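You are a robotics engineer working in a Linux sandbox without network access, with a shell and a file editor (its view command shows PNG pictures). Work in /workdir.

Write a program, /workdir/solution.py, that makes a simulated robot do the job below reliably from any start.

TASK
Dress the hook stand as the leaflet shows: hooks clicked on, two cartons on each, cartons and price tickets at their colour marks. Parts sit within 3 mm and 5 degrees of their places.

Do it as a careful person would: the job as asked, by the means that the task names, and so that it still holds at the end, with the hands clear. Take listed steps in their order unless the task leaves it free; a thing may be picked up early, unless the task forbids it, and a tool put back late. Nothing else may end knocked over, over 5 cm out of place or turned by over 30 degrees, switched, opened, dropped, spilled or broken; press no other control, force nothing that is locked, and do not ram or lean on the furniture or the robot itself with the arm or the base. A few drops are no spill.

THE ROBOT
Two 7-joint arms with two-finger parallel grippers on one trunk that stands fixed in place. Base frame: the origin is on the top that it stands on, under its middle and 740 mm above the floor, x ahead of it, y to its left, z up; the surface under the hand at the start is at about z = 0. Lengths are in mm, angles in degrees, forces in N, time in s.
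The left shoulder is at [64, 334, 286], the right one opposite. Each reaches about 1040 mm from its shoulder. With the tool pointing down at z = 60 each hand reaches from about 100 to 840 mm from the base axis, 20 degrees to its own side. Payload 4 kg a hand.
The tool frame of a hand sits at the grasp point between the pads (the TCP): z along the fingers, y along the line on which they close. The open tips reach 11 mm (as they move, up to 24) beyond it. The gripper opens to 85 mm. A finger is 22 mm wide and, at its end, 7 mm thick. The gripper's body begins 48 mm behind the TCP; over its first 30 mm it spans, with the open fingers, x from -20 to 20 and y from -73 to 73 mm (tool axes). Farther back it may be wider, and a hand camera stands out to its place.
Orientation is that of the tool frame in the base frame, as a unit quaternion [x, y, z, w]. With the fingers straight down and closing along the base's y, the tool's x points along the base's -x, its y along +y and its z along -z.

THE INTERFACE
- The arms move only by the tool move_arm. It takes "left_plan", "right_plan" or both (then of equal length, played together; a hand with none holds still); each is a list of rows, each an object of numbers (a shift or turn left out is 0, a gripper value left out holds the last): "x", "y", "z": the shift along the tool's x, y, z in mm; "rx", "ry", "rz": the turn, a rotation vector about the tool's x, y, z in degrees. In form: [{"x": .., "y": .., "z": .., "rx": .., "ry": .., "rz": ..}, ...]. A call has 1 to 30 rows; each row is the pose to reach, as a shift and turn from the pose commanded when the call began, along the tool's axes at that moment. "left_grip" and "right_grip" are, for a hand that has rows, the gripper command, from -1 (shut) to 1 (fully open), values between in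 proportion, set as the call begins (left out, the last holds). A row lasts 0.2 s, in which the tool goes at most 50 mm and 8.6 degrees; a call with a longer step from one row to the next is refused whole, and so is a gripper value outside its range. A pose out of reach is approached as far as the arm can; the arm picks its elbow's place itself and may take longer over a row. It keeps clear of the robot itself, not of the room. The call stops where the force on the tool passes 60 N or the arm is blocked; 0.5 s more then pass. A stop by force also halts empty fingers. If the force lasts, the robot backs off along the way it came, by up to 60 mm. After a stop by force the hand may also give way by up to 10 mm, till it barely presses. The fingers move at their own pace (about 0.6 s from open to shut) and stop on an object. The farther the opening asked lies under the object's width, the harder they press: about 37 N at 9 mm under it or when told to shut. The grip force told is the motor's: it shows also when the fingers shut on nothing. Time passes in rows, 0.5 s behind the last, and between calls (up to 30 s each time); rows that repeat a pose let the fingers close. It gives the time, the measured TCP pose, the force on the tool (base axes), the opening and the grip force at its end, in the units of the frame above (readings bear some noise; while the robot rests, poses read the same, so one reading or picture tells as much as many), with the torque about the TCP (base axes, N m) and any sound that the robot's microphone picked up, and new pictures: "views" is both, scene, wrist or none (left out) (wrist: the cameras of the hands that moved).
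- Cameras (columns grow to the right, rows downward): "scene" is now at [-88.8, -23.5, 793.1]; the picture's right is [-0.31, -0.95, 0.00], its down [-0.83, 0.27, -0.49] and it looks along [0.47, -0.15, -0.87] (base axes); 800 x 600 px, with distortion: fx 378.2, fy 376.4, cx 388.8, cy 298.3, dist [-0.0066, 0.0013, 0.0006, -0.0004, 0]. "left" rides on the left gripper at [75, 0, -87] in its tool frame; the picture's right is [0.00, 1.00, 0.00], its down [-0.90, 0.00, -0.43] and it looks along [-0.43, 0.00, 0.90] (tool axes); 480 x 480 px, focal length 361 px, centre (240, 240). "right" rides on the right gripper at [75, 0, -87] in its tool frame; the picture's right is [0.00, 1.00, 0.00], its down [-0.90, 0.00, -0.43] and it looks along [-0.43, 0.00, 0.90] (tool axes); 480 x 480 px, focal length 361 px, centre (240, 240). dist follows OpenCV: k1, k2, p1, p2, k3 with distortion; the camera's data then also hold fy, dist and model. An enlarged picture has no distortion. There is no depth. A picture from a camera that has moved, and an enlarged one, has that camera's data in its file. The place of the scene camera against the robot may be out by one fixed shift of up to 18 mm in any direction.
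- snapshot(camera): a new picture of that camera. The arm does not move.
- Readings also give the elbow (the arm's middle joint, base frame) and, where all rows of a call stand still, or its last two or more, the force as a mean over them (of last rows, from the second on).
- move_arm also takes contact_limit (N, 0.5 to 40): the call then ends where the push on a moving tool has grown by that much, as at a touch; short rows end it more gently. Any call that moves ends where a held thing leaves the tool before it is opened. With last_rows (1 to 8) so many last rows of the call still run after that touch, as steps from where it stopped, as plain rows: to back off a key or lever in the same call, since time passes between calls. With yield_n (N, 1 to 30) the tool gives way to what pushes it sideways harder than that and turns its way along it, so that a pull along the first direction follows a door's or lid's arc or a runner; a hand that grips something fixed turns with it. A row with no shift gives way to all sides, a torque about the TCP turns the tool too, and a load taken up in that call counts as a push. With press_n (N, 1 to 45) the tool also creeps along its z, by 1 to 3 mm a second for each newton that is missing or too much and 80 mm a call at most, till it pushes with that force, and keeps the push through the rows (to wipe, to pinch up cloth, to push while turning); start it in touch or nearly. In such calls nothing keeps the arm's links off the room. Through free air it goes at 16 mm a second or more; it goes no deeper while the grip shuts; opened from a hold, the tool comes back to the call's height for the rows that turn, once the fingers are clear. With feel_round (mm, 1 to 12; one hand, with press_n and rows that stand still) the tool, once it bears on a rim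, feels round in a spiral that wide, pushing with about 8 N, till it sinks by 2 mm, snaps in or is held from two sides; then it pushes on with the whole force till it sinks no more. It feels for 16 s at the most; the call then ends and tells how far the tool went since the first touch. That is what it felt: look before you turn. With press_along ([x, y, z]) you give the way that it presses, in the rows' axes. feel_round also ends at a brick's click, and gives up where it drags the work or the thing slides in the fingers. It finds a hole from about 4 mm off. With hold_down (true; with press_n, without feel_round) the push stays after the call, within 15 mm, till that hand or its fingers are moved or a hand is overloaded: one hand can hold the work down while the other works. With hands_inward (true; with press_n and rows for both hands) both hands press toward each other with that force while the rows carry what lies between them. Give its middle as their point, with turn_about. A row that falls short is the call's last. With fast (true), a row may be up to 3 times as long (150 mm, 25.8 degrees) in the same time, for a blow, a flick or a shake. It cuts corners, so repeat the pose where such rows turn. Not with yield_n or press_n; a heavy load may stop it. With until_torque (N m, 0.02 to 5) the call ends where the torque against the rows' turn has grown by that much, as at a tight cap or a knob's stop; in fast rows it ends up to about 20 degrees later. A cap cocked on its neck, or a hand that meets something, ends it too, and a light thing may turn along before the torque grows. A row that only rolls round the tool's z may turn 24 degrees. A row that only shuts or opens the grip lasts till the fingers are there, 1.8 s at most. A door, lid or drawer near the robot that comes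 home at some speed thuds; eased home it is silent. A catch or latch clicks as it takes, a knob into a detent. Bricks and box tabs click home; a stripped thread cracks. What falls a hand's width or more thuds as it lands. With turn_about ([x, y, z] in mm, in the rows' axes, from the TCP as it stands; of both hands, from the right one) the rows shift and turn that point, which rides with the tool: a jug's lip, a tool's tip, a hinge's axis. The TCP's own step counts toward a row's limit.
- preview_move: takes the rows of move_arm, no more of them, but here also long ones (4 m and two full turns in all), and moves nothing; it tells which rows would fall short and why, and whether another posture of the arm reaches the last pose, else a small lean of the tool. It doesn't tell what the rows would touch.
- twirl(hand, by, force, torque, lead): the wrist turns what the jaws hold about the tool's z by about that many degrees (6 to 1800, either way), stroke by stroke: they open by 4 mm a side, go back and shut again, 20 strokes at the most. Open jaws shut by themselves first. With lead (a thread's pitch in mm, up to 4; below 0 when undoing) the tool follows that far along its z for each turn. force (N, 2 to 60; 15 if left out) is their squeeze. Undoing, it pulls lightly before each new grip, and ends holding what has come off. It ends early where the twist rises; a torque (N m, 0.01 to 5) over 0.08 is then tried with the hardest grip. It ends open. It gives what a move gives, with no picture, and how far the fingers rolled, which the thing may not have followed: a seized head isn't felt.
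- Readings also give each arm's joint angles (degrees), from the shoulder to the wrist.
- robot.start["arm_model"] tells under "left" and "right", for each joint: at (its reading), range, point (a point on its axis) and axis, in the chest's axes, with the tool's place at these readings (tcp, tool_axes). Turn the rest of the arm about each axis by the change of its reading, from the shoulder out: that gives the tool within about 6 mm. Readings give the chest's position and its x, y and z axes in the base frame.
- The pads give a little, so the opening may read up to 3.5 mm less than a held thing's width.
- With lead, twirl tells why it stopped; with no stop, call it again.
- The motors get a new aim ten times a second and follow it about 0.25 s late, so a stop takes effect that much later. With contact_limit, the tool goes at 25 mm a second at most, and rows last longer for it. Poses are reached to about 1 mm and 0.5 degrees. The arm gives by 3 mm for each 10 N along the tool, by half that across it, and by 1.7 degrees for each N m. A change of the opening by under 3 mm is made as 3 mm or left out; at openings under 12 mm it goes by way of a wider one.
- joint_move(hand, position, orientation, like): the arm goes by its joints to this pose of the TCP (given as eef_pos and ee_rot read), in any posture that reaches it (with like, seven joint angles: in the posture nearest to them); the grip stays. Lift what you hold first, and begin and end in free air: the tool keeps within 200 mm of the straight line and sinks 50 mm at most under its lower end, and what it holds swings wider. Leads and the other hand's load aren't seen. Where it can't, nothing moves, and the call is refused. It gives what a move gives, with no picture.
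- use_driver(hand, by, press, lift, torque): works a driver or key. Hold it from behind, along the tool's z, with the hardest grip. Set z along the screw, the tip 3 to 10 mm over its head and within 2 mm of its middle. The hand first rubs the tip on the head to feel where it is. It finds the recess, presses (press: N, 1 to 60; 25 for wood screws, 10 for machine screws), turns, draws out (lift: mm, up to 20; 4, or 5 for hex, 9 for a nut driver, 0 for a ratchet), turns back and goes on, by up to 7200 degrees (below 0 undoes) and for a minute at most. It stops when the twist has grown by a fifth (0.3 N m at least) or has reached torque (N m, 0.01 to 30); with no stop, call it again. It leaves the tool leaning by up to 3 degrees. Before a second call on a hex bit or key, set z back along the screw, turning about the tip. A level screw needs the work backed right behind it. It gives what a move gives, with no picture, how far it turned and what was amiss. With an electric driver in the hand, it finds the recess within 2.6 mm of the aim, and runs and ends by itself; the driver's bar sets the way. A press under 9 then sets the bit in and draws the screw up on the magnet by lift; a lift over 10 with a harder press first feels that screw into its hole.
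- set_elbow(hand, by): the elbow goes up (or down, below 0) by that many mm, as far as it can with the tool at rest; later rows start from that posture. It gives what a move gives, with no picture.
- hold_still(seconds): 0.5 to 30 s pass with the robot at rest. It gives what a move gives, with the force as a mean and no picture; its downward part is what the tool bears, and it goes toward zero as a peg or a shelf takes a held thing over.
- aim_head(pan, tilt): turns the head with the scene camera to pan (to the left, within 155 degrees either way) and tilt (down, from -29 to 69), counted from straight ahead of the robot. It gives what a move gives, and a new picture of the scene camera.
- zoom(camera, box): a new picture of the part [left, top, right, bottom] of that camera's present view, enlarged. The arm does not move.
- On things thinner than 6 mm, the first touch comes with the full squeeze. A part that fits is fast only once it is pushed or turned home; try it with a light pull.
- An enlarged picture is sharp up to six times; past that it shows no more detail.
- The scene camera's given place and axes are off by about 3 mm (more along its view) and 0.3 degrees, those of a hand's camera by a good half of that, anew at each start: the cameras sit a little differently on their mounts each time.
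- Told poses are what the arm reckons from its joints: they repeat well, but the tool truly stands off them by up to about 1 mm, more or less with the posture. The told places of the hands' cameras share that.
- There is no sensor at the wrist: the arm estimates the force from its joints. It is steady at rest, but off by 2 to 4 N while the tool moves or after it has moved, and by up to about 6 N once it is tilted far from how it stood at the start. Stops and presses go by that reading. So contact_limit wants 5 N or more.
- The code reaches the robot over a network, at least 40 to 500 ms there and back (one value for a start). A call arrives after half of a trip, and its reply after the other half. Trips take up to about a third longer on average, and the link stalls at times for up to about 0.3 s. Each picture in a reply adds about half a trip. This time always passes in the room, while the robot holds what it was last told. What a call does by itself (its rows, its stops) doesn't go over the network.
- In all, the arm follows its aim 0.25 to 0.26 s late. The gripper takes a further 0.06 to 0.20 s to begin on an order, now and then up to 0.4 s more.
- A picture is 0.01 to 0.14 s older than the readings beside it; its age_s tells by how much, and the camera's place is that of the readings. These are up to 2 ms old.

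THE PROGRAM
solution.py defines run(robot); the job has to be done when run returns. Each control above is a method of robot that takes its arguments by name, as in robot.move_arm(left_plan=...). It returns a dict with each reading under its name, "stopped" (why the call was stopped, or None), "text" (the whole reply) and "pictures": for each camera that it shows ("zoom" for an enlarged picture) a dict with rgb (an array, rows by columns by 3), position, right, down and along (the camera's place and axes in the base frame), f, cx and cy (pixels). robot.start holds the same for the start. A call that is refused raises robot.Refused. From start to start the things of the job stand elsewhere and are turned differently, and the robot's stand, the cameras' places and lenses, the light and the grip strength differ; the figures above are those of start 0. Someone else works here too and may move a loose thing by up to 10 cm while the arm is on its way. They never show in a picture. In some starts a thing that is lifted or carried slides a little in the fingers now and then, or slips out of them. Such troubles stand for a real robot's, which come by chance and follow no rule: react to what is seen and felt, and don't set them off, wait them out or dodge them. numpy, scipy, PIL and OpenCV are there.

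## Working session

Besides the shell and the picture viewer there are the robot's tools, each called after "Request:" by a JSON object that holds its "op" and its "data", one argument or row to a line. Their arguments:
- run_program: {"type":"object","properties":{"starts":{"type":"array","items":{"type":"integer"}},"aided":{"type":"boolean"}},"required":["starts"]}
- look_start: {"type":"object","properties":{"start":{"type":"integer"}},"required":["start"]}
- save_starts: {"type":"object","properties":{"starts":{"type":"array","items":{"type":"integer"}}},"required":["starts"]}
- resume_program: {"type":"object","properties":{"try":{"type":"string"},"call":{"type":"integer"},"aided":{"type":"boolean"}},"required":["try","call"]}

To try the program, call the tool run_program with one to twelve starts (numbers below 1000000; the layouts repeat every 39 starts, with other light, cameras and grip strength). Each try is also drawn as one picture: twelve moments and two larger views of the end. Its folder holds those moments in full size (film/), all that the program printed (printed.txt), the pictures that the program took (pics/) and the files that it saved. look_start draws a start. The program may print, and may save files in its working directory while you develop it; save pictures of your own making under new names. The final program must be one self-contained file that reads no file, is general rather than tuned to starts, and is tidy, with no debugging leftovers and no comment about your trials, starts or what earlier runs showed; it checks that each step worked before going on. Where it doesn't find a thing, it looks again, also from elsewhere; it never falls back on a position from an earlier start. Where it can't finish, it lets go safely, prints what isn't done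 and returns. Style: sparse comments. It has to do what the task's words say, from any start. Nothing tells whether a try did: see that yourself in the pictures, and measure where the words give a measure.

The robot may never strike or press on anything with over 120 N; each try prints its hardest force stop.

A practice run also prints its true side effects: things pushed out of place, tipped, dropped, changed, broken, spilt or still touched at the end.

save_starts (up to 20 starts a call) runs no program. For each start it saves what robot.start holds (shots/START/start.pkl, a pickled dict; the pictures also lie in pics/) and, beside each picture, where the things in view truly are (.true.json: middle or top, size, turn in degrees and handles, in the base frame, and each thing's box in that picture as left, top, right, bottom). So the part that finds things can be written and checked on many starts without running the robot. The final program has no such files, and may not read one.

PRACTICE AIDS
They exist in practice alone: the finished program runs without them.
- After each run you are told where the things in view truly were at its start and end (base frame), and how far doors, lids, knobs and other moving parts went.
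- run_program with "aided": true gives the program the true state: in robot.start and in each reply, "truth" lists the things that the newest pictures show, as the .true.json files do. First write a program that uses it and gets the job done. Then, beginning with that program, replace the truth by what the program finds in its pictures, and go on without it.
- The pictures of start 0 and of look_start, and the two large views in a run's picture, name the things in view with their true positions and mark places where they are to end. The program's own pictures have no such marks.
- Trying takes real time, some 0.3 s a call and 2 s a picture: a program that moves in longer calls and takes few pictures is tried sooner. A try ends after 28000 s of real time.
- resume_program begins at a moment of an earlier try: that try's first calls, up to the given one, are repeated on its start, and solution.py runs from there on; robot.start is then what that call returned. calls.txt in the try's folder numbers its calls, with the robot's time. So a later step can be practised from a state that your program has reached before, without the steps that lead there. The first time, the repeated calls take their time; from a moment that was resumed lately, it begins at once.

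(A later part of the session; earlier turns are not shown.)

```bash
cd /workdir; cat src/b_sight.py; cat src/c_arm.py
```

```text
# ---------------------------------------------------------------- seeing

# Each paint's wedge in log-chroma, counted from the table's colour: direction, where it begins, narrowness.
HUES = {"red": (2, 0.18, 1.2), "green": (-150, 0.14, 0.75), "blue": (122, 0.36, 1.2), "yellow": (-80, 0.28, 1.2)}
GAMMA = 2.2
PRINT_STROKE = 4.0
FAINT_EDGE = 0.02
NOTHING = Boxes([])
CORNERS = np.array(list(itertools.product((-1, 1), repeat=3)), float)
Fit = namedtuple("Fit", "X support seen fill")


def ramp(value, low, high):
    return np.clip((value - low) / (high - low), 0, 1)


def camera_of(picture):
    axes = np.stack([picture["right"], picture["down"], picture["along"]], 1)
    return frame(picture["position"], Rotation.from_matrix(axes).as_matrix())


def twist(d):
    return frame(d[:3], Rotation.from_rotvec(d[3:6], degrees=True).as_matrix())


def doubled(v):
    """Directions with their angles doubled, so that their sense doesn't count."""
    return np.stack([v[..., 0] ** 2 - v[..., 1] ** 2, 2 * v[..., 0] * v[..., 1]], -1)


def sample(image, uv):
    flat = (uv.reshape(len(uv), -1, 2) - 0.5).astype(np.float32)
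    return cv2.remap(image, flat, None, cv2.INTER_LINEAR).reshape(uv.shape[:-1] + image.shape[2:])


class View:
    """A picture with its camera's pose, the paints in it and the hand that hides part of it."""

    def __init__(self, picture, camera, balance=None, hand=np.zeros((0, 4))):
        self.camera, self.hand = camera, hand
        self.focal = np.array([picture["f"], picture.get("fy", picture["f"])], float)
        self.centre = np.array([picture["cx"], picture["cy"]], float)
        self.rgb = picture["rgb"].astype(np.float32)
        if picture.get("dist") is not None:
            K = np.array([[self.focal[0], 0, self.centre[0]], [0, self.focal[1], self.centre[1]], [0, 0, 1]])
            self.rgb = cv2.undistort(self.rgb, K, np.array(picture["dist"], float))
        self.size = np.array(self.rgb.shape[1::-1])
        r, g, b = cv2.split(np.log(cv2.GaussianBlur(self.rgb, (0, 0), 0.8) + 4))
        tones = np.dstack([r - g, b - g, g])
        self.balance = self.table_tone(tones) if balance is None else balance
        self.u, self.v, self.light = cv2.split(tones - self.balance)
        self.paints = {}

    def table_tone(self, tones):
        """The commonest tone on the top round the robot."""
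        rows, columns = np.mgrid[0:self.size[1]:4, 0:self.size[0]:4].reshape(2, -1)
        x, y, _ = self.ground(np.stack([columns, rows], 1)).T
        tones = tones[rows, columns]
        tones = tones[(np.abs(x - 150) < 300) & (np.abs(y) < 800) & (tones[:, 2] > math.log(60))]
        counts, us, vs = np.histogram2d(tones[:, 0], tones[:, 1], bins=100, range=[[-1, 1], [-1, 1]])
        i, j = np.unravel_index(cv2.GaussianBlur(counts, (0, 0), 1).argmax(), counts.shape)
        near = np.hypot(tones[:, 0] - us[i] - 0.01, tones[:, 1] - vs[j] - 0.01) < 0.05
        return np.median(tones[near], axis=0)

    def toward(self, angle):
        c, s = math.cos(math.radians(angle)), math.sin(math.radians(angle))
        return self.u * c + self.v * s, np.abs(self.v * c - self.u * s)

    def paint(self, name):
        if name not in self.paints:
            if name in HUES:
                direction, start, narrowness = HUES[name]
                along, across = self.toward(direction)
                share = ramp(along - narrowness * across, start - 0.1, start + 0.06)
            elif name == "stand":
                share = 1 - self.paint("table")
            elif name == "wood":
                share = ramp(np.abs(self.u - 0.19), 0.14, 0.1) * ramp(np.abs(self.v + 0.17), 0.2, 0.15) * ramp(self.light, -0.1, -0.3)
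            else:
                along, across = self.toward(112)
                if name == "table":
                    share = ramp(along, 0.08, 0.04) * ramp(along, -0.24, -0.16) * ramp(across, 0.09, 0.05)
                else:
                    share = ramp(along, 0.04, 0.09) * ramp(along, 0.4, 0.3) * ramp(across, 0.13, 0.08)
                share = share * ramp(self.light, -1.5, -1.1)
            self.paints[name] = share.astype(np.float32)
        return self.paints[name]

    def body(self, paint):
        """What may be a thing of this paint; at a glancing angle blue looks grey."""
        return np.maximum(self.paint(paint), 0.7 * self.paint("metal")) if paint == "blue" else self.paint(paint)

    def grain(self):
        """Which way the picture's edges run. Bright metal takes on any colour, so it is known by this."""
        image = cv2.GaussianBlur(np.log(self.rgb + 25), (0, 0), 0.7)
        du, dv = (cv2.Sobel(image, cv2.CV_32F, *order, scale=1 / 8) for order in ((1, 0), (0, 1)))
        field = doubled(np.stack([dv, -du], -1)).mean(2)
        return field / (np.linalg.norm(field, axis=2, keepdims=True) + FAINT_EDGE ** 2)

    def fine(self):
        """Fine structure, such as wire; a plain edge between two faces doesn't count."""
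        image = cv2.GaussianBlur(np.log(self.rgb + 25), (0, 0), 0.7)
        depth = (cv2.morphologyEx(image, cv2.MORPH_CLOSE, disc(3)) - cv2.morphologyEx(image, cv2.MORPH_OPEN, disc(3))).max(2)
        return np.float32(ramp(depth - 2 * np.median(depth), 0.02, 0.09))

    def fingers(self):
        image = np.zeros(self.light.shape, np.uint8)
        for (u, v), depth, radius in zip(*self.project(self.hand[:, :3]), self.hand[:, 3]):
            if depth > 20:
                cv2.circle(image, (round(u), round(v)), round(self.focal[0] * (radius + 2.5) / depth), 1, -1)
        return image

    @property
    def eye(self):
        return self.camera[:3, 3]

    def project(self, points):
        local = (points - self.eye) @ self.camera[:3, :3]
        depth = np.maximum(local[..., 2], 1.0)
        return self.centre + self.focal * local[..., :2] / depth[..., None], depth

    def ground(self, uv, z=0.0):
        flat = (uv - self.centre) / self.focal
        ray = flat @ self.camera[:3, :2].T + self.camera[:3, 2]
        return self.eye + ray * ((z - self.eye[2]) / np.minimum(ray[..., 2:], -1e-3))

    def shows(self, points, blocks=NOTHING, border=6):
        """Which points lie in the picture with neither the hand nor a block before them."""
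        uv, depth = self.project(points)
        ok = np.all((uv > border) & (uv < self.size - border), axis=1) & (depth > 20)
        ok[ok] = ~blocks.crossed(self.eye, points[ok], 0.995, -0.4)
        way, balls = points[ok] - self.eye, self.hand[:, :3] - self.eye
        nearest = np.clip(balls @ unit(way).T, 0, np.linalg.norm(way, axis=1))
        miss = (balls ** 2).sum(1)[:, None] - 2 * nearest * (balls @ unit(way).T) + nearest ** 2
        ok[ok] = ~(miss < (self.hand[:, 3:] + 0.6) ** 2).any(0)
        return ok

    def outline(self, boxes):
        """Polygons in the picture that together cover these boxes."""
        projected = (self.project(carry(F, CORNERS * half)) for F, half in boxes)
        return [cv2.convexHull(uv.astype(np.float32))[:, 0] for uv, depth in projected if depth.min() > 20]

    def mask(self, polygons, corner=(0, 0), size=None, grow=0):
        image = np.zeros(tuple((self.size if size is None else size)[::-1]), np.uint8)
        for polygon in polygons:
            cv2.fillPoly(image, [np.int32(np.clip(polygon - corner - 0.5, -9000, 9000) * 16)], 1, shift=4)
        return cv2.dilate(image, np.ones((2 * grow + 1,) * 2))

    def contour(self, shape, X, blocks=None):
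        """Points on the shape's edges that face the camera (with `blocks`: and aren't hidden), the way across
        each edge, and whether it is a crease."""
        eye = carry(inv(X), self.eye)
        sight = unit(shape.points - eye)
        facing = [(face * sight).sum(1) < -0.04 for face in (shape.face_a, shape.face_b)]
        aside = unit(np.cross(shape.along, sight))
        corner, crease = shape.face_a + shape.face_b, facing[0] & facing[1]
        aside *= np.sign(shape.side + (corner * aside).sum(1))[:, None]
        keep = (facing[0] | facing[1] | (shape.side != 0)) & (np.abs((shape.along * sight).sum(1)) < 0.95)
        keep[keep] = ~shape.drawn.crossed(eye, shape.points[keep], 0.997, -0.3)
        if blocks is not None:
            keep[keep] = self.shows(carry(X, shape.points[keep]), blocks)
        points = shape.points + shape.radius[:, None] * (np.where(crease[:, None], unit(corner), aside) - corner)
        P, along = carry(X, points[keep]), shape.along[keep] @ X[:3, :3].T
        uv = self.project(P)[0]
        return P, aside[keep] @ X[:3, :3].T, crease[keep], uv, unit(self.project(P + along)[0] - uv)

    def edges(self, shape, X, paint, reach, blocks, alike=NOTHING):
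        """For each visible point on the shape's edges, the picture's edges within `reach` mm across it.
        Outer edges are those with neither the shape itself nor a thing of like paint behind them."""
        P, aside, crease, uv, tangent = self.contour(shape, X, blocks)
        if len(P) < 4:
            return None
        outer = ~crease & ~Boxes(shape.drawn.at(X)).crossed(self.eye, P + 1.2 * aside, 9.0)
        backed = alike.crossed(self.eye, P + 2 * aside, 9.0)
        normal = tangent[:, ::-1] * (-1, 1)
        scale = ((self.project(P + aside)[0] - uv) * normal).sum(1)
        normal, scale = normal * np.sign(scale)[:, None], np.abs(scale)
        n = math.ceil(2 * (reach * np.median(scale) + 1)) + 5
        steps = np.arange(-n, n + 1) / 2
        taps = uv[:, None] + steps[:, None] * normal[:, None]
        colour = sum(sample(self.rgb, taps + t * tangent[:, None]) for t in (-1.3, 0, 1.3)) / 3
        colour = colour.mean((1, 2), keepdims=True).clip(20) ** (1 - GAMMA) * colour ** GAMMA / GAMMA
        slope = np.sqrt(((colour[:, 6:-2] - colour[:, 2:-6]) ** 2).mean(2))
        table = sample(self.paint("table"), taps)
        onto_table = table[:, 8:] * (1 - table[:, :-8])
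        if paint in HUES:
            own, body = sample(self.paint(paint), taps), sample(self.body(paint), taps)
            tint = sample(self.toward(HUES[paint][0])[0], taps).clip(0.01)
            fades = np.maximum(1 - own[:, 8:], ramp(tint[:, 8:] / tint[:, :-8], 0.75, 0.45))
            leaves = np.max([own[:, :-8] * fades, body[:, :-8] - body[:, 8:], 0.7 * onto_table], axis=0)
            lettering = sample(self.paint(paint), taps + (PRINT_STROKE * scale[:, None] * normal)[:, None])[:, 4:-4]
            leaves *= 1 - 0.8 * lettering * ~backed[:, None]
            within = 0.5 * body[:, :-8] * body[:, 8:]
            gate = np.maximum(leaves * outer[:, None], within * (backed | ~outer)[:, None])
        else:
            gate = np.where(outer[:, None], 0.5 * (1 - table[:, :-8] * table[:, 8:] * 0.6 + onto_table), 0.5)
            outer |= paint == "stand"
        left, middle, right = slope[:, :-2], slope[:, 1:-1], slope[:, 2:]
        strength = ((middle > left) & (middle >= right)) * ramp(middle, 3, 7) * middle / (middle + 10) * gate[:, 1:-1]
        offset = steps[5:-5] + 0.25 * np.clip((right - left) / np.maximum(2 * middle - left - right, 1e-3), -1, 1)
        best = np.argsort(-strength, axis=1)[:, :5]
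        offset, strength = (np.take_along_axis(a, best, 1) for a in (offset, strength))
        return P, aside, offset / scale[:, None], strength, np.hypot(0.35 / scale, 0.25 + 0.5 * crease), outer & ~backed

    def fill(self, shape, X, paint, blocks):
        """Own paint less bare table over the shape's visible faces; for metal, how well the edges run along its own."""
        if paint == "metal":
            *_, uv, tangent = self.contour(shape, X, blocks)
            return (sample(self.grain, uv) * doubled(tangent)).sum(1) if len(uv) else np.zeros(0)
        points = carry(X, shape.inner)
        points = points[self.shows(points, blocks)]
        if not len(points):
            return np.zeros(0)
        uv = self.project(points)[0]
        return sample(self.body(paint), uv) - sample(self.paint("table"), uv)


def levers(F, points, ways):
    """How far the points go along their ways for each mm and degree of a twist in the frame F."""
    return np.hstack([ways @ F[:3, :3], np.radians(np.cross(points - F[:3, 3], ways) @ F[:3, :3])])


def fit(shape, paint, X, views, spread, reach=5.0, about=None, blocks=NOTHING, alike=NOTHING, mount=None):
    """The pose near X (within `spread`, as a twist in the frame `about`) that lays the shape's edges on
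    those in the views. With `mount`, the spread of the camera's seat, the views' cameras are set right too."""
    F = pose(*carry(X, shape.middle), heading(X)) if about is None else about
    prior = 1 / np.array([*spread, *(mount or ())], float) ** 2
    total, start, cameras = np.zeros(len(prior)), X, [view.camera for view in views]
    while True:
        found = [(view, view.edges(shape, X, paint, max(reach, 2.0), blocks, alike)) for view in views]
        found = [(view, e) for view, e in found if e is not None]
        if not found:
            return Fit(X, 0.0, 0, 0.0)
        offset, strength, noise, outer = (np.concatenate([e[i] for _, e in found]) for i in range(2, 6))
        if reach < 0.6:
            break
        J = np.vstack([np.hstack([levers(F, *e[:2])] + [-levers(view.camera, *e[:2])] * bool(mount))
                       for view, e in found])
        share = min(1.0, 40 * len(found) / len(J))
        step = np.zeros(len(prior))
        for width in (0.8, 0.7, 0.6, 0.5, 0.45):
            sigma = np.hypot(width * reach, noise)
            pull = strength * np.exp(-0.5 * ((offset - (J @ step)[:, None]) / sigma[:, None]) ** 2)
            mass = pull.sum(1)
            weight = share * mass / (mass + 0.25) / np.hypot(0.25 * reach, noise) ** 2
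            target = (pull * offset).sum(1) / (mass + 1e-9)
            step = np.linalg.solve(J.T @ (J * weight[:, None]) + np.diag(prior), J.T @ (weight * target) - prior * total)
        total += step
        X = F @ twist(total) @ inv(F) @ start
        if mount:
            for view, camera in zip(views, cameras):
                view.camera = camera @ twist(total[6:])
        reach *= 0.55
    met = ((strength > 0.2) & (np.abs(offset) < 0.4 + 2 * noise[:, None])).any(1)
    fill = np.concatenate([view.fill(shape, X, paint, blocks) for view, _ in found])
    return Fit(X, met[outer].sum() / max(outer.sum(), 8), int(outer.sum()), fill.mean() if len(fill) else 0.0)


def paint_stencil(shape, X, view, slack):
    """The silhouette and, counting against, a ring round it; with the place of its corner in the picture."""
    polygons = view.outline(shape.drawn.at(X))
    corners = np.vstack(polygons)
    low = np.floor(corners.min(0)).astype(int) - 3 * slack - 1
    inside = view.mask(polygons, low, np.ceil(corners.max(0)).astype(int) + 3 * slack + 2 - low)
    ring = cv2.dilate(inside, disc(3 * slack)) - cv2.dilate(inside, disc(slack))
    return np.dstack([inside / max(inside.sum(), 1), ring / -max(float(ring.sum()), 1)]), low


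def grain_stencil(shape, X, view, _):
    *_, uv, tangent = view.contour(shape, X)
    low, pixels = uv.min(0).astype(int), uv.astype(int)
    stencil = np.zeros((*(pixels.max(0) - low + 1)[::-1], 2))
    np.add.at(stencil, tuple((pixels - low).T[::-1]), doubled(tangent) / len(uv))
    return stencil, low


def disc(radius):
    return cv2.getStructuringElement(cv2.MORPH_ELLIPSE, (2 * radius + 1,) * 2)


def match(shape, paint, view, poses, radius, hidden=0.0, count=3):
    """Slide each pose's stencil over the picture, up to `radius` mm each way; the best poses first."""
    scale = view.focal[0] / view.project(carry(poses[0], shape.middle))[1]
    slack, span = max(1, round(2.2 * scale)), int(radius * scale) + 1
    if paint == "metal":
        make, evidence = grain_stencil, cv2.GaussianBlur(view.grain * np.atleast_3d(np.float32(1 - hidden)), (0, 0), 0.8 * scale)
    else:
        body = (view.body(paint) - view.paint("table")) * (1 - hidden)
        make = paint_stencil
        evidence = np.dstack([0.3 * body + 0.7 * cv2.dilate(body, disc(slack)), view.paint(paint) * (1 - hidden)])
    results = []
    for X in poses:
        if view.project(carry(X, shape.hull))[1].min() < 80:
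            continue
        stencil, low = make(shape, X, view, slack)
        window = cv2.warpAffine(evidence, np.float32([[1, 0, span - low[0]], [0, 1, span - low[1]]]),
                                tuple(n + 2 * span for n in stencil.shape[1::-1]), flags=cv2.INTER_NEAREST)
        _, score, _, at = cv2.minMaxLoc(cv2.matchTemplate(window, stencil.astype(np.float32), cv2.TM_CCORR))
        middle = carry(X, shape.middle)
        results.append((score, moved(X, view.ground(view.project(middle)[0] + at - span, middle[2]) - middle)))
    best = []
    for score, X in sorted(results, key=lambda r: -r[0]):
        if len(best) < count and all(shape.differs(X, other) > 14 for _, other in best):
            best.append((score, X))
    return best


def merit(result):
    return result.support + 0.5 * min(result.fill, 0.7)


def same_print(old, new, face):
    """Whether the print on this box lies on the same pixels in both views."""
    inside = cv2.erode(old.mask(old.outline([face])), np.ones((13, 13))) > 0
    if inside.sum() < 300:
        return False
    a, b = (np.log(view.rgb.mean(2) + 10) for view in (old, new))
    a, b = (cv2.GaussianBlur(image, (0, 0), 1) - cv2.GaussianBlur(image, (0, 0), 4) for image in (a, b))
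    likeness = {shift: np.corrcoef(a[inside], np.roll(b, shift, (0, 1))[inside])[0, 1]
                for shift in itertools.product((0, -1, 1, -3, 3), repeat=2)}
    return max(likeness, key=likeness.get) == (0, 0) and likeness[0, 0] > 0.4


def right_way_up(view, X):
    """A ticket's pose, turned so that the blank strip is at its foot."""
    face = math.copysign(1.5, carry(inv(X), view.eye)[0])
    strips = (carry(X, list(itertools.product([face], range(-20, 21), range(z, z + 8)))) for z in (4, 27))
    foot, head = (sample(view.rgb, view.project(strip)[0]).mean(1).std() for strip in strips)
    return X @ pose(z=38, roll=180) if foot > head else X


CUBE = 3.0
CUBES = np.stack(np.mgrid[-40:41, -40:41, 0:75], -1) * CUBE


def nestle(shape, cloud, corner, centre, count=5):
    """The poses, in any turn, in which the shape takes up most of a cloud of cubes round its centre."""
    chance, middle = np.random.default_rng(0), shape.hull.mean(0)

    def scores(turns, places, field):
        points = (shape.hull - middle) @ np.swapaxes(turns.as_matrix(), 1, 2) + places[:, None]
        return ndimage.map_coordinates(field, ((points - corner) / CUBE).T, order=1, cval=-1.0).mean(0)

    turns = Rotation.from_quat(chance.normal(size=(6000, 4)))
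    places = centre + chance.normal(0, 8, (6000, 3))
    fields = {size: ndimage.gaussian_filter(ndimage.maximum_filter(cloud, size), size / 3) for size in (1, 3, 5)}
    kept = np.argsort(-scores(turns, places, fields[5]))[:50]
    for size, step in [(5, 10), (5, 7), (3, 7), (3, 5), (3, 4), (3, 3), (1, 3), (1, 2), (1, 2), (1, 1.5), (1, 1)]:
        kept = np.repeat(kept, 40)
        change = chance.normal(0, step, (len(kept), 6)) * (np.arange(len(kept)) % 40 > 0)[:, None]
        turns, places = Rotation.from_rotvec(1.5 * change[:, 3:], degrees=True) * turns[kept], places[kept] + change[:, :3] / 2
        score = scores(turns, places, fields[size])
        kept = score.reshape(-1, 40).argmax(1) + np.arange(0, len(kept), 40)
    best = []
    for i in sorted(kept, key=lambda i: -score[i]):
        X = frame(places[i], turns[i].as_matrix()) @ frame(-middle)
        if len(best) < count and all(shape.differs(X, other) > 9 for _, other in best):
            best.append((score[i], X))
    return best
# ---------------------------------------------------------------- moving

def paced(way, step, reach, turn=8.0):
    """The way cut into equal rows, its first pose left out."""
    swings = np.abs(np.diff(np.unwrap(reach.solve(np.array(way))[0][:, 0], period=360)))
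    costs = [max(d / step, a / turn, s / turn, 1e-6) for (d, a), s in zip(map(apart, way, way[1:]), swings)]
    marks = np.concatenate([[0], np.cumsum(costs)])
    places = np.interp(np.linspace(0, marks[-1], math.ceil(marks[-1]) + 1)[1:], marks, range(len(way)))
    return [between(way[int(s)], way[min(int(s) + 1, len(way) - 1)], s % 1) for s in places]


class Arm:
    """Sends one arm its rows, keeps track of its tool and takes its pictures."""

    def __init__(self, robot, side):
        self.robot, self.side = robot, side
        self.reach = Reach(robot.start["arm_model"][side], np.array(robot.start["chest position"]))
        self.seats, self.trim, self.mount, self.view = [], np.eye(4), CAMERA, None
        self.heard = ""
        self.take_in(robot.start)
        self.aim = self.tool

    def take_in(self, reply):
        self.reply = reply
        self.tool = frame(self.read("eef_pos"), Rotation.from_quat(self.read("ee_rot")).as_matrix())
        self.gap = float(self.read("finger_gap"))

    def read(self, name):
        return np.array(self.reply[f"{self.side}_{name}"], float)

    def call(self, control, **arguments):
        try:
            self.take_in(getattr(self.robot, control)(**arguments))
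        except self.robot.Refused as refusal:
            raise Trouble(str(refusal)) from refusal
        self.heard += "".join(text for text in self.reply["text"].splitlines() if text.startswith("heard"))
        self.aim = self.tool

    def holding(self):
        return self.read("finger_force") > 4 and self.gap > 1.2

    def develop(self):
        """The camera's place is told more finely than the tool's, so the tool is taken from it."""
        picture = self.reply["pictures"][self.side]
        camera = camera_of(picture)
        seat = inv(CAMERA) @ inv(self.tool) @ camera
        self.seats.append([*seat[:3, 3], *Rotation.from_matrix(seat[:3, :3]).as_rotvec(degrees=True)])
        self.mount = CAMERA @ twist(np.mean(self.seats, axis=0)) @ self.trim
        camera = camera @ self.trim
        self.aim = self.tool = camera @ inv(self.mount)
        self.view = View(picture, camera, self.view and self.view.balance, self.fingers_at(self.tool, self.gap))
        return self.view

    @staticmethod
    def fingers_at(tool, gap):
        balls = hand_balls(round(gap, 1))
        balls = balls[balls[:, 2] > -90]
        return np.column_stack([carry(tool, balls[:, :3]), balls[:, 3]])

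    def foresee(self, tool):
        """The geometry of the view that the camera would have there."""
        view = copy.copy(self.view)
        view.camera, view.hand = tool @ self.mount, self.fingers_at(tool, FULL_GAP)
        return view

    def go(self, *legs, step=45.0, opening=None, look=False, touch=None):
        """Go along the legs, each a pose or a way. Tells whether a touch of `touch` N ended the move."""
        rows = []
        for leg in legs:
            last = rows[-1] if rows else self.aim
            rows += rows[-1:] + paced([last, *np.reshape(leg, (-1, 4, 4))], step, self.reach)
        rows += rows[-1:] * (look and touch is None)
        calls = math.ceil(len(rows) / 30)
        for n, chunk in enumerate(np.array_split(np.array(rows), calls), 1):
            order = {f"{self.side}_plan": [self.row(M) for M in chunk]}
            if opening is not None:
                order[f"{self.side}_grip"] = float(np.clip(2 * opening / FULL_GAP - 1, -1, 1))
            if touch is not None:
                order["contact_limit"] = touch
            if look and n == calls:
                order["views"] = "wrist"
            self.call("move_arm", **order)
            stopped = self.reply["stopped"]
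            if stopped and touch is not None and "as was asked" in stopped:
                return True
            if stopped:
                raise Trouble(stopped)
            self.aim = chunk[-1]
        if look:
            self.develop()
        return False

    def row(self, M):
        step = inv(self.aim) @ M
        values = [*step[:3, 3], *Rotation.from_matrix(step[:3, :3]).as_rotvec(degrees=True)]
        return dict(zip(("x", "y", "z", "rx", "ry", "rz"), map(float, values)))

    def fingers(self, opening):
        self.go(self.aim, opening=opening)

    def fold(self, M):
        """Go by the joints to this pose, with the elbow up; where that is refused, again from nearer by."""
        goal = dict(position=M[:3, 3].tolist(), orientation=Rotation.from_matrix(M[:3, :3]).as_quat().tolist(),
                    like=self.reach.solve(M)[0][0].tolist())
        for _ in range(4):
            with contextlib.suppress(Trouble):
                return self.call("joint_move", hand=self.side, **goal)
            self.go(moved(self.tool, (M - self.tool)[:3, 3] / 4))
        raise Trouble(f"the {self.side} arm can't change its posture")

    def sag(self):
        """How far the elbow stands from its highest place."""
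        return np.linalg.norm(self.reach.solve(self.tool)[2][0] - self.read("elbow"))

    def is_wound_up(self):
        return np.abs(self.read("joint angles") - self.reach.solve(self.tool)[0]).max() > 90

    def raise_elbow(self):
        if self.sag() > 70:
            self.call("set_elbow", hand=self.side, by=200)

    def straighten(self):
        """Back to the posture for which moves are planned."""
        self.raise_elbow()
        if self.is_wound_up():
            self.go(raised(self.tool, max(10.0, HIGH - self.tool[2, 3])))
            self.fold(self.reach.home)

    def wait(self):
        self.call("hold_still", seconds=1.0)
```

```bash
cd /workdir; cat src/d_world.py
```

```text
# ---------------------------------------------------------------- what stands where

CELL = 20.0
GRID = np.stack(np.meshgrid(np.arange(-700, 900, CELL), np.arange(-1300, 1300, CELL), [0.0], indexing="ij"), -1)[:, :, 0]
CELLS = GRID.reshape(-1, 3)
RESTING, TIPPED = (5, 5, 0.7, 0.5, 0.5, 8), (5, 5, 0.7, 0.5, 12, 8)
LEANING, STUDIED = (6, 6, 5, 8, 8, 8), (1.5, 1.5, 0.7, 1, 1, 2)
HEAD_POLE = [box((-50, 50), (-48, 48), (0, 90)), box((-110, 82), (-30, 30), (80, 120)),
             box((-110, 22), (-25, 25), (115, 850))]


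Hint = namedtuple("Hint", "paint view spot size")


class Part:
    """X is its pose if known; `on_stand` the same against the stand that bears it; `job` is set once it sits right."""

    def __init__(self, shape, paint):
        self.shape, self.paint = shape, paint
        self.X = self.on_stand = self.job = self.last_seen = None
        self.range, self.spread, self.unsearched = math.inf, RESTING, np.ones(len(CELLS))

    def forget(self):
        self.last_seen = self.last_seen if self.X is None else self.middle
        self.X = self.on_stand = self.job = None
        self.unsearched = np.ones(len(CELLS))

    @property
    def middle(self):
        return carry(self.X, self.shape.middle)


def pocket(shape, X):
    """The rack's pocket, none or one, in which a part stands."""
    racked = shape is TICKET and X[2, 2] > 0.9 and -4 < X[2, 3] - RACK_FLOOR < 2.5
    return [level(X @ pose(z=4.5), 0.0)] if racked else []


def rack(pockets):
    return [b for P in pockets for b in POCKET.at(P)]


def askew(shape, X):
    """How freely an upright part may have moved; a racked ticket can tip in its pocket."""
    return RESTING if shape.is_level(X) else TIPPED


def lies_flat(shape, X):
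    return shape is TICKET and X[2, 0] > 0.8


def find_stand(view, spots, blocks=NOTHING):
    """The stand, in any turn, with its middle near one of these spots."""
    hits = []
    for spot in spots:
        poses = [pose(*spot, 0, yaw) @ pose(-STAND.middle[0]) for yaw in range(0, 360, 15)]
        hits += match(STAND, "stand", view, poses, 70, count=2)
    hits = sorted(hits, key=lambda hit: -hit[0])[:8]
    fits = [fit(STAND, "stand", X, [view], (30, 30, 6, 0.3, 0.3, 12), 20, blocks=blocks) for _, X in hits]
    return max(fits, key=merit, default=Fit(None, 0.0, 0, 0.0))


class World:
    def __init__(self, stand, own_base, other_base):
        self.stand = stand
        self.parts = [Part(HOOK, "metal") for _ in STATIONS]
        self.parts += [Part(shape, colour) for shape in (CARTON, CARTON, TICKET) for colour in COLOURS]
        self.own_base = [box((-48, 48), (-48, 48), (0, 345), pose(*own_base[:2]))]
        self.robot = HEAD_POLE + [box((-48, 48), (-48, 48), (0, 170), pose(*other_base[:2])),
                                  box((-130, 55), (-95, 95), (170, 800), pose(*other_base[:2]))]
        self.bare = np.zeros(GRID.shape[:2], np.uint8)
        self.top, self.room, self.strangers, self.pockets, self.colours = None, [], [], [], ()
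        self.hints, self.studied = [], []

    def known(self, without=()):
        return [part for part in self.parts if part.X is not None and part not in without]

    def things(self, without=()):
        return [b for part in self.known(without) for b in part.shape.solid.at(part.X)] + rack(self.pockets)

    def obstacles(self, without=()):
        fixed = self.robot + self.own_base + self.room + self.strangers
        return Boxes(STAND.solid.at(self.stand) + self.things(without) + fixed)

    def screens(self, without=()):
        """What may stand between a camera and a part."""
        seen = [b for part in self.known(without) for b in part.shape.drawn.at(part.X)]
        return seen + rack(self.pockets) + STAND.solid.at(self.stand) + HEAD_POLE + self.own_base

    def alike(self, part):
        """What else has this part's paint."""
        boxes = [b for other in self.known([part]) if other.paint == part.paint for b in other.shape.drawn.at(other.X)]
        return Boxes(boxes + [mark for mark, colour in zip(Boxes(MARKS).at(self.stand), self.colours) if colour == part.paint])

    def set_stand(self, S):
        self.stand = S
        for part in self.parts:
            if part.on_stand is not None:
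                part.X = S @ part.on_stand

    def marks(self, views, S):
        """For each station, how much of each colour its mark shows, summed over the points in view; and their number."""
        shown, count = np.zeros((len(STATIONS), len(COLOURS))), np.zeros(len(STATIONS))
        blocks = Boxes(self.things() + STAND.solid.at(S))
        for view, (i, (F, half)) in itertools.product(views, enumerate(MARKS)):
            points = carry(S @ F, [(x * half[0], y * half[1], 1) for x in (-0.5, 0.5) for y in np.linspace(-0.85, 0.85, 7)])
            uv = view.project(points[view.shows(points, blocks)])[0]
            if len(uv):
                shown[i] += [sample(view.paint(colour), uv).sum() for colour in COLOURS]
                count[i] += len(uv)
        return shown, count

    def depth_on_top(self, points):
        """How far inside the top's outline the points lie."""
        low, high = self.top
        return np.minimum(points[..., :2] - low, high - points[..., :2]).min(-1)

    def chart(self, view):
        """Note where this view shows bare table; from that, the top's outline and what else stands on it."""
        uv, depth = view.project(CELLS)
        paint = cv2.blur(view.paint("table") * ramp(view.light, -0.9, -0.6), (7, 7))
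        bare = view.shows(CELLS) & (depth < 1100) & (sample(paint, uv) > 0.93)
        self.bare |= bare.reshape(self.bare.shape)
        _, labels, stats, _ = cv2.connectedComponentsWithStats(
            cv2.morphologyEx(self.bare, cv2.MORPH_OPEN, np.ones((3, 3))), connectivity=4)
        top = np.isin(labels, 1 + np.flatnonzero(stats[1:, cv2.CC_STAT_AREA] > 60))
        rows, columns = np.flatnonzero(top.sum(1) > 14), np.flatnonzero(top.sum(0) > 5)
        if not len(rows) or not len(columns):
            return
        low, high = GRID[rows[0], columns[0], :2] - CELL / 2, GRID[rows[-1], columns[-1], :2] + CELL / 2
        self.top = low, high
        far, tall = 3000, (-100, 2000)
        self.room = [box((-far, low[0]), (-far, far), tall), box((-far, far), (-far, low[1] - 170), tall),
                     box((-far, far), (high[1] + 170, far), tall)]
        unseen = (self.depth_on_top(GRID) > 0) & (self.bare == 0)
        explained = Boxes(STAND.solid.at(self.stand) + self.things() + self.robot + self.own_base)
        unseen &= ~explained.crossed(np.array([0, 0, 1e6]), CELLS, 1.0, 25.0).reshape(unseen.shape)
        unseen = cv2.morphologyEx(np.uint8(unseen), cv2.MORPH_OPEN, np.ones((5, 5)))
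        unseen = cv2.morphologyEx(unseen, cv2.MORPH_CLOSE, np.ones((7, 7)))
        self.strangers = []
        for x, row in zip(GRID[:, 0, 0], unseen):
            ends = GRID[0, :, 1][np.flatnonzero(np.diff(row, prepend=0))].reshape(-1, 2) - CELL / 2
            self.strangers += [box((x - CELL / 2, x + CELL / 2), ys, (0, 280)) for ys in ends]

    def in_sight(self, view, spots=CELLS + (0, 0, 20)):
        """The spots at which this view would show a part well."""
        near = np.linalg.norm(spots - view.eye, axis=1) < 570
        near[near] = view.shows(spots[near], Boxes(self.screens()), 40)
        return near

    def likely(self, parts):
        """How much each cell is worth searching for these parts."""
        worth = np.zeros(len(CELLS))
        for part in parts:
            spots = [(part.last_seen, 100, 80)] * (part.last_seen is not None)
            spots += [(P[:3, 3], 15, 40) for P in self.pockets if part.shape is TICKET]
            near = sum(weight * np.exp(-np.linalg.norm((CELLS - spot)[:, :2], axis=1) / spread) for spot, weight, spread in spots)
            worth += (1 + near) * part.unsearched
        taken = Boxes(self.robot + self.own_base + self.strangers).crossed(np.array([0, 0, 1e6]), CELLS)
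        return worth * (self.depth_on_top(CELLS) > 0) * np.where(taken, 0.3, 1.0)

    def lead(self, parts):
        """The likeliest patch that may be one of these parts and hasn't been studied."""
        strangers, likely = Boxes(self.strangers), self.likely(parts)

        def worth(hint):
            there = likely[np.linalg.norm(CELLS - hint.spot, axis=1) < 60].max(initial=0.0)
            return hint.size * there * (0.1 if strangers.crossed(hint.view.eye, hint.spot[None])[0] else 1)

        hints = [hint for hint in self.hints if any(part.paint == hint.paint for part in parts)
                 and not any(hint.paint == old.paint and np.linalg.norm(hint.spot - old.spot) < 70 for old in self.studied)]
        return max((hint for hint in hints if worth(hint) > 0.02 * likely.max()), key=worth, default=None)

    def measure(self, part, X, views, reach=6.0, spread=None):
        X = raised(X, RACK_FLOOR - X[2, 3]) if pocket(part.shape, X) and spread != LEANING else X
        blocks = Boxes(self.screens([part]) + rack(pocket(part.shape, X)))
        return fit(part.shape, part.paint, X, views, spread or part.spread, reach, blocks=blocks, alike=self.alike(part))

    def note_pockets(self, view):
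        """The rack's pockets are kept in mind when their tickets have gone, for as long as the rack is there."""
        filled = [P for part in self.known() for P in pocket(part.shape, part.X)]
        self.pockets = filled + [P for P in self.pockets if all(apart(P, Q)[0] > 18 for Q in filled)
                                 and share_round(view, "table", P[:3, 3], (8, 16)) < 0.7]

    def check(self, view, skip=()):
        """Measure anew the loose parts in this view, and forget those that have gone."""
        for part in self.known(skip):
            distance = np.linalg.norm(part.middle - view.eye)
            if part.on_stand is not None or distance > 600 or not view.shows(part.middle[None], border=0)[0]:
                continue
            result = self.measure(part, part.X, [view], 3.0)
            if not is_sound(result, part.shape):
                result = max(result, self.measure(part, part.X, [view], 7.0), key=merit)
            gone = result.fill < (0.15 if part.shape is HOOK else -0.4) or distance < 330 and result.support < 0.4
            if is_sound(result, part.shape):
                if distance < min(part.range + 30, 350) or part.shape.differs(part.X, result.X) > 7:
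                    part.X, part.range = result.X, distance
            elif gone and result.seen > 25 and shows_face(view, part.shape, part.X):
                note("  lost", part.paint, six(part.X), np.round(result[1:], 2))
                part.forget()

    def search(self, views, skip=()):
        """Look in the last view for the parts whose places aren't known. One that hasn't been seen before
        stands upright, and must agree with all the views; any other patch is noted, to be studied."""
        view = views[-1]
        for paint in (*COLOURS, "metal"):
            self.hints = [hint for hint in self.hints if hint.paint != paint or not self.in_sight(view, hint.spot[None])[0]]
            for spot, size in self.blobs(view, paint) if self.missing(paint, skip) else ():
                hidden = self.explained(view, paint)
                if sample(hidden, spot[None])[0] > 0.5:
                    continue
                kinds = {part.shape: part for part in self.missing(paint, skip) if part.last_seen is None}.values()
                found = [(result, part) for part in kinds for result in self.identify(views, part, spot, hidden)]
                if found:
                    result, part = max(found, key=lambda pair: merit(pair[0]))
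                    self.enter(part, result.X, view, askew(part.shape, result.X))
                    note("  found", len(part.shape.points), paint, six(part.X), np.round(result[1:], 2))
                else:
                    self.hints.append(Hint(paint, view, view.ground(spot, 20.0), size))
        self.note_pockets(view)
        passed = np.where(self.in_sight(view), 0.25, 1.0)
        for part in self.parts:
            part.unsearched *= passed

    def missing(self, paint, skip=()):
        return [part for part in self.parts if part.paint == paint and part.X is None and part not in skip]

    def enter(self, part, X, view, spread):
        part.X, part.range, part.spread = X, np.linalg.norm(carry(X, part.shape.middle) - view.eye), spread
        self.hints = [hint for hint in self.hints if hint.paint != part.paint
                      or not Boxes(part.shape.solid.at(X)).crossed(hint.view.eye, hint.spot[None], 2.0, 8.0)[0]]

    def explained(self, view, paint):
        """The pixels where known things may show this paint."""
        boxes = [b for part in self.known() if paint in ("metal", part.paint) for b in part.shape.solid.at(part.X)]
        if paint in HUES:
            return view.mask(view.outline(boxes + Boxes(MARKS).at(self.stand)), grow=3).astype(np.float32)
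        rows, columns = np.mgrid[2:view.size[1]:4, 2:view.size[0]:4]
        ground = view.ground(np.stack([columns.ravel(), rows.ravel()], 1))
        beyond = (self.depth_on_top(ground) < 12) | Boxes(self.robot + self.own_base).crossed(view.eye, ground)
        beyond = cv2.resize(np.uint8(beyond.reshape(rows.shape)), tuple(view.size), interpolation=cv2.INTER_NEAREST)
        return np.float32(view.mask(view.outline(boxes + STAND.solid.at(self.stand)[1:]), grow=2) | beyond | view.fingers)

    def shown(self, view, paint):
        """The pixels that show this paint with nothing known to account for it."""
        if paint in HUES:
            return cv2.morphologyEx(view.paint(paint), cv2.MORPH_CLOSE, disc(4)) * (1 - self.explained(view, paint))
        plate = view.mask(view.outline(STAND.solid.at(self.stand)[:1]), grow=2)
        marks = view.mask(view.outline(Boxes(MARKS).at(self.stand)), grow=3)
        painted = sum(view.paint(colour) for colour in COLOURS).clip(0, 1)
        dark = np.median(view.light[plate > 0]) if plate.any() else 0.0
        silver = view.paint("metal") * np.where(plate, ramp(view.light - dark, 0.35, 0.55), 1.0)
        fine = view.fine * (1 - view.mask(view.outline(rack(self.pockets)), grow=3))
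        return np.float32(np.maximum(fine, silver) * (1 - cv2.dilate(painted, disc(4)) * (1 - marks)) * (1 - self.explained(view, paint)))

    def blobs(self, view, paint):
        """Patches that could be a part of this paint: their middles and sizes (up to 1), the plainest first."""
        shown = self.shown(view, paint)
        if paint == "metal":
            scale = view.focal[0] / view.eye[2]
            density = cv2.GaussianBlur(shown, (0, 0), 17 * scale)
            peaks = (density == cv2.dilate(density, np.ones((int(50 * scale),) * 2))) & (density > 0.06)
            middles, sizes = np.argwhere(peaks)[:, ::-1] + 0.5, np.minimum(density[peaks] / 0.3, 1)
            spots = view.ground(middles, 12.0)
        else:
            _, _, stats, middles = cv2.connectedComponentsWithStats(np.uint8(shown > 0.5))
            middles = middles[1:] + 0.5
            spots = view.ground(middles, 25.0)
            area = stats[1:, cv2.CC_STAT_AREA] * (view.project(spots)[1] / view.focal[0]) ** 2
            sizes = np.minimum(area / 900, 1) * (area > 100) * (area < 16000)
        distance = np.linalg.norm(spots - view.eye, axis=1)
        worth = sizes * (distance < 650) * (self.depth_on_top(spots) > -30) / distance ** 2
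        worth *= np.where(view.shows(spots, border=30), 1, 0.1)
        ranked = (i for i in np.argsort(-worth) if worth[i] > 0)
        return [(middles[i], sizes[i]) for i in ranked
                if self.on_plate(spots[i], 60) or share_round(view, "table", spots[i], (50, 65)) > 0.2][:8]

    def on_plate(self, points, margin=0.0):
        return np.all(np.abs(carry(inv(self.stand), points)[..., :2] - (50, 0)) < np.array([85, 190]) + margin, axis=-1)

    def identify(self, views, part, spot, hidden):
        """Upright poses in which the part may be the patch at this spot of the last view."""
        view, shape = views[-1], part.shape
        rest = pose(z=RACK_FLOOR) if shape is TICKET else shape.rests[0]
        x, y, z = view.ground(spot, carry(rest, shape.middle)[2])
        if shape is TICKET and share_round(view, "wood", (x, y, z), (12, 24, 34)) < 0.1:
            return
        poses = [pose(x, y, 0, yaw) @ rest for yaw in range(0, 360 // len(shape.twins), 6 if shape is HOOK else 12)]
        for score, X in match(shape, part.paint, view, poses, 38, hidden, 4):
            if score < 0.35:
                continue
            X = self.measure(part, X, [view], 3.0 if shape is HOOK else 6.0, RESTING).X
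            near = [v for v in views if np.linalg.norm(v.eye - X[:3, 3]) < 620]
            if any(v.shows(carry(X, shape.hull)).mean() > 0.85 for v in near):
                result = self.measure(part, X, near, 4.0, RESTING)
                if shape is TICKET and result.support < 0.85:
                    other = self.measure(part, X, near, 6.0, TIPPED)
                    result = other if merit(other) > merit(result) + 0.08 else result
                if is_sound(result, shape) and (shape is not TICKET or shows_rack(view, result.X[:3, 3])):
                    yield result

    def carve(self, views, paint, spot):
        """A cloud of cubes round a spot, each with the views' votes for and against this paint;
        its corner, and the middle and size (in cubes) of its thickest lump."""
        cubes, cloud = CUBES + (*spot[:2], 0), 0.0
        screens = [b for part in self.known() for b in part.shape.solid.at(part.X)] + STAND.solid.at(self.stand)[1:]
        for view in views:
            shown = cv2.dilate(self.shown(view, paint), disc(1))
            unclear = np.max([shown, self.explained(view, paint), view.fingers, view.mask(view.outline(screens))], axis=0)
            unclear = np.maximum(unclear, view.body(paint)) if paint in HUES else unclear
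            cloud = cloud + sample(np.float32(shown - 1.5 * (1 - unclear)), view.project(cubes)[0]) / len(views)
        cloud[self.on_plate(cubes) & (cubes[..., 2] < PLATE - 1)] = -1
        solid = np.float32(cloud > max(0.45, 1.6 / len(views)))
        peak = cubes[np.unravel_index(ndimage.gaussian_filter(solid, 5).argmax(), solid.shape)]
        lump = cubes[(solid > 0) & (np.linalg.norm(cubes - peak, axis=-1) < 75)]
        return cloud, cubes[0, 0, 0], lump.mean(0) if len(lump) else spot, len(lump)

    def make_out(self, views, paint, cloud, corner, centre):
        """Enter the missing part that this lump is, however it lies."""
        found = []
        for part in {part.shape: part for part in sorted(self.missing(paint), key=lambda p: p.last_seen is not None)}.values():
            for score, X in nestle(part.shape, cloud, corner, centre):
                if score > 0.2:
                    result = self.measure(part, X, views, 5.0, LEANING)
                    result = self.measure(part, result.X, views, 3.0, LEANING)
                    note("  try", len(part.shape.points), round(score, 2), six(X), six(result.X), np.round(result[1:], 2))
                    found += [(merit(result) + 0.3 * score + 0.3 * (part.shape is CARTON), result.X, part)] * is_sound(result, part.shape)
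        if found:
            _, X, part = max(found, key=lambda item: item[0])
            X = max((X @ twin for twin in part.shape.twins), key=lambda Y: Y[2, 0])
            if part.shape is TICKET:
                screens = Boxes(self.screens())
                X = right_way_up(max(views, key=lambda v: face_on(v, X) * v.shows(carry(X, TICKET.inner), screens).mean() ** 2), X)
            self.enter(part, X, views[-1], STUDIED)
            note("  made out", len(part.shape.points), paint, six(part.X))
        return bool(found)


def face_on(view, X):
    return abs(unit(carry(inv(X), view.eye) - TICKET.middle)[0])


def shows_face(view, shape, X):
    """A ticket can't be measured edge on."""
    return shape is not TICKET or face_on(view, X) > 0.25


def parallax(views, point):
    rays = unit(np.array([view.eye for view in views]) - point)
    return math.degrees(math.acos(min((rays @ rays.T).min(), 1.0)))


def share_round(view, paint, spot, radii):
    """The share of a paint on these rings round a spot."""
    rings = np.array([pose(*spot[:2], 4, yaw) @ (r, 0, 0, 1) for r in radii for yaw in range(0, 360, 12)])[:, :3]
    rings = rings[view.shows(rings)]
    return sample(view.paint(paint), view.project(rings)[0]).mean() if len(rings) else 0.0


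def shows_rack(view, spot):
    return share_round(view, "wood", spot, (10, 16, 22)) > max(0.1, 2 * share_round(view, "table", spot, (10, 16, 22)))


def is_sound(result, shape):
    """Whether a fit is good enough to tell a new find."""
    if shape is HOOK:
        return result.support + result.fill > 1.25 and result.fill > 0.5 and result.seen > 90
    return result.support > 0.62 and merit(result) > 0.92 and result.seen > 40


def is_likely(result, shape):
    """Whether a fit is good enough to confirm a part where it is expected."""
    return result.support > 0.5 and result.fill > (0.45 if shape is HOOK else 0.2)
```

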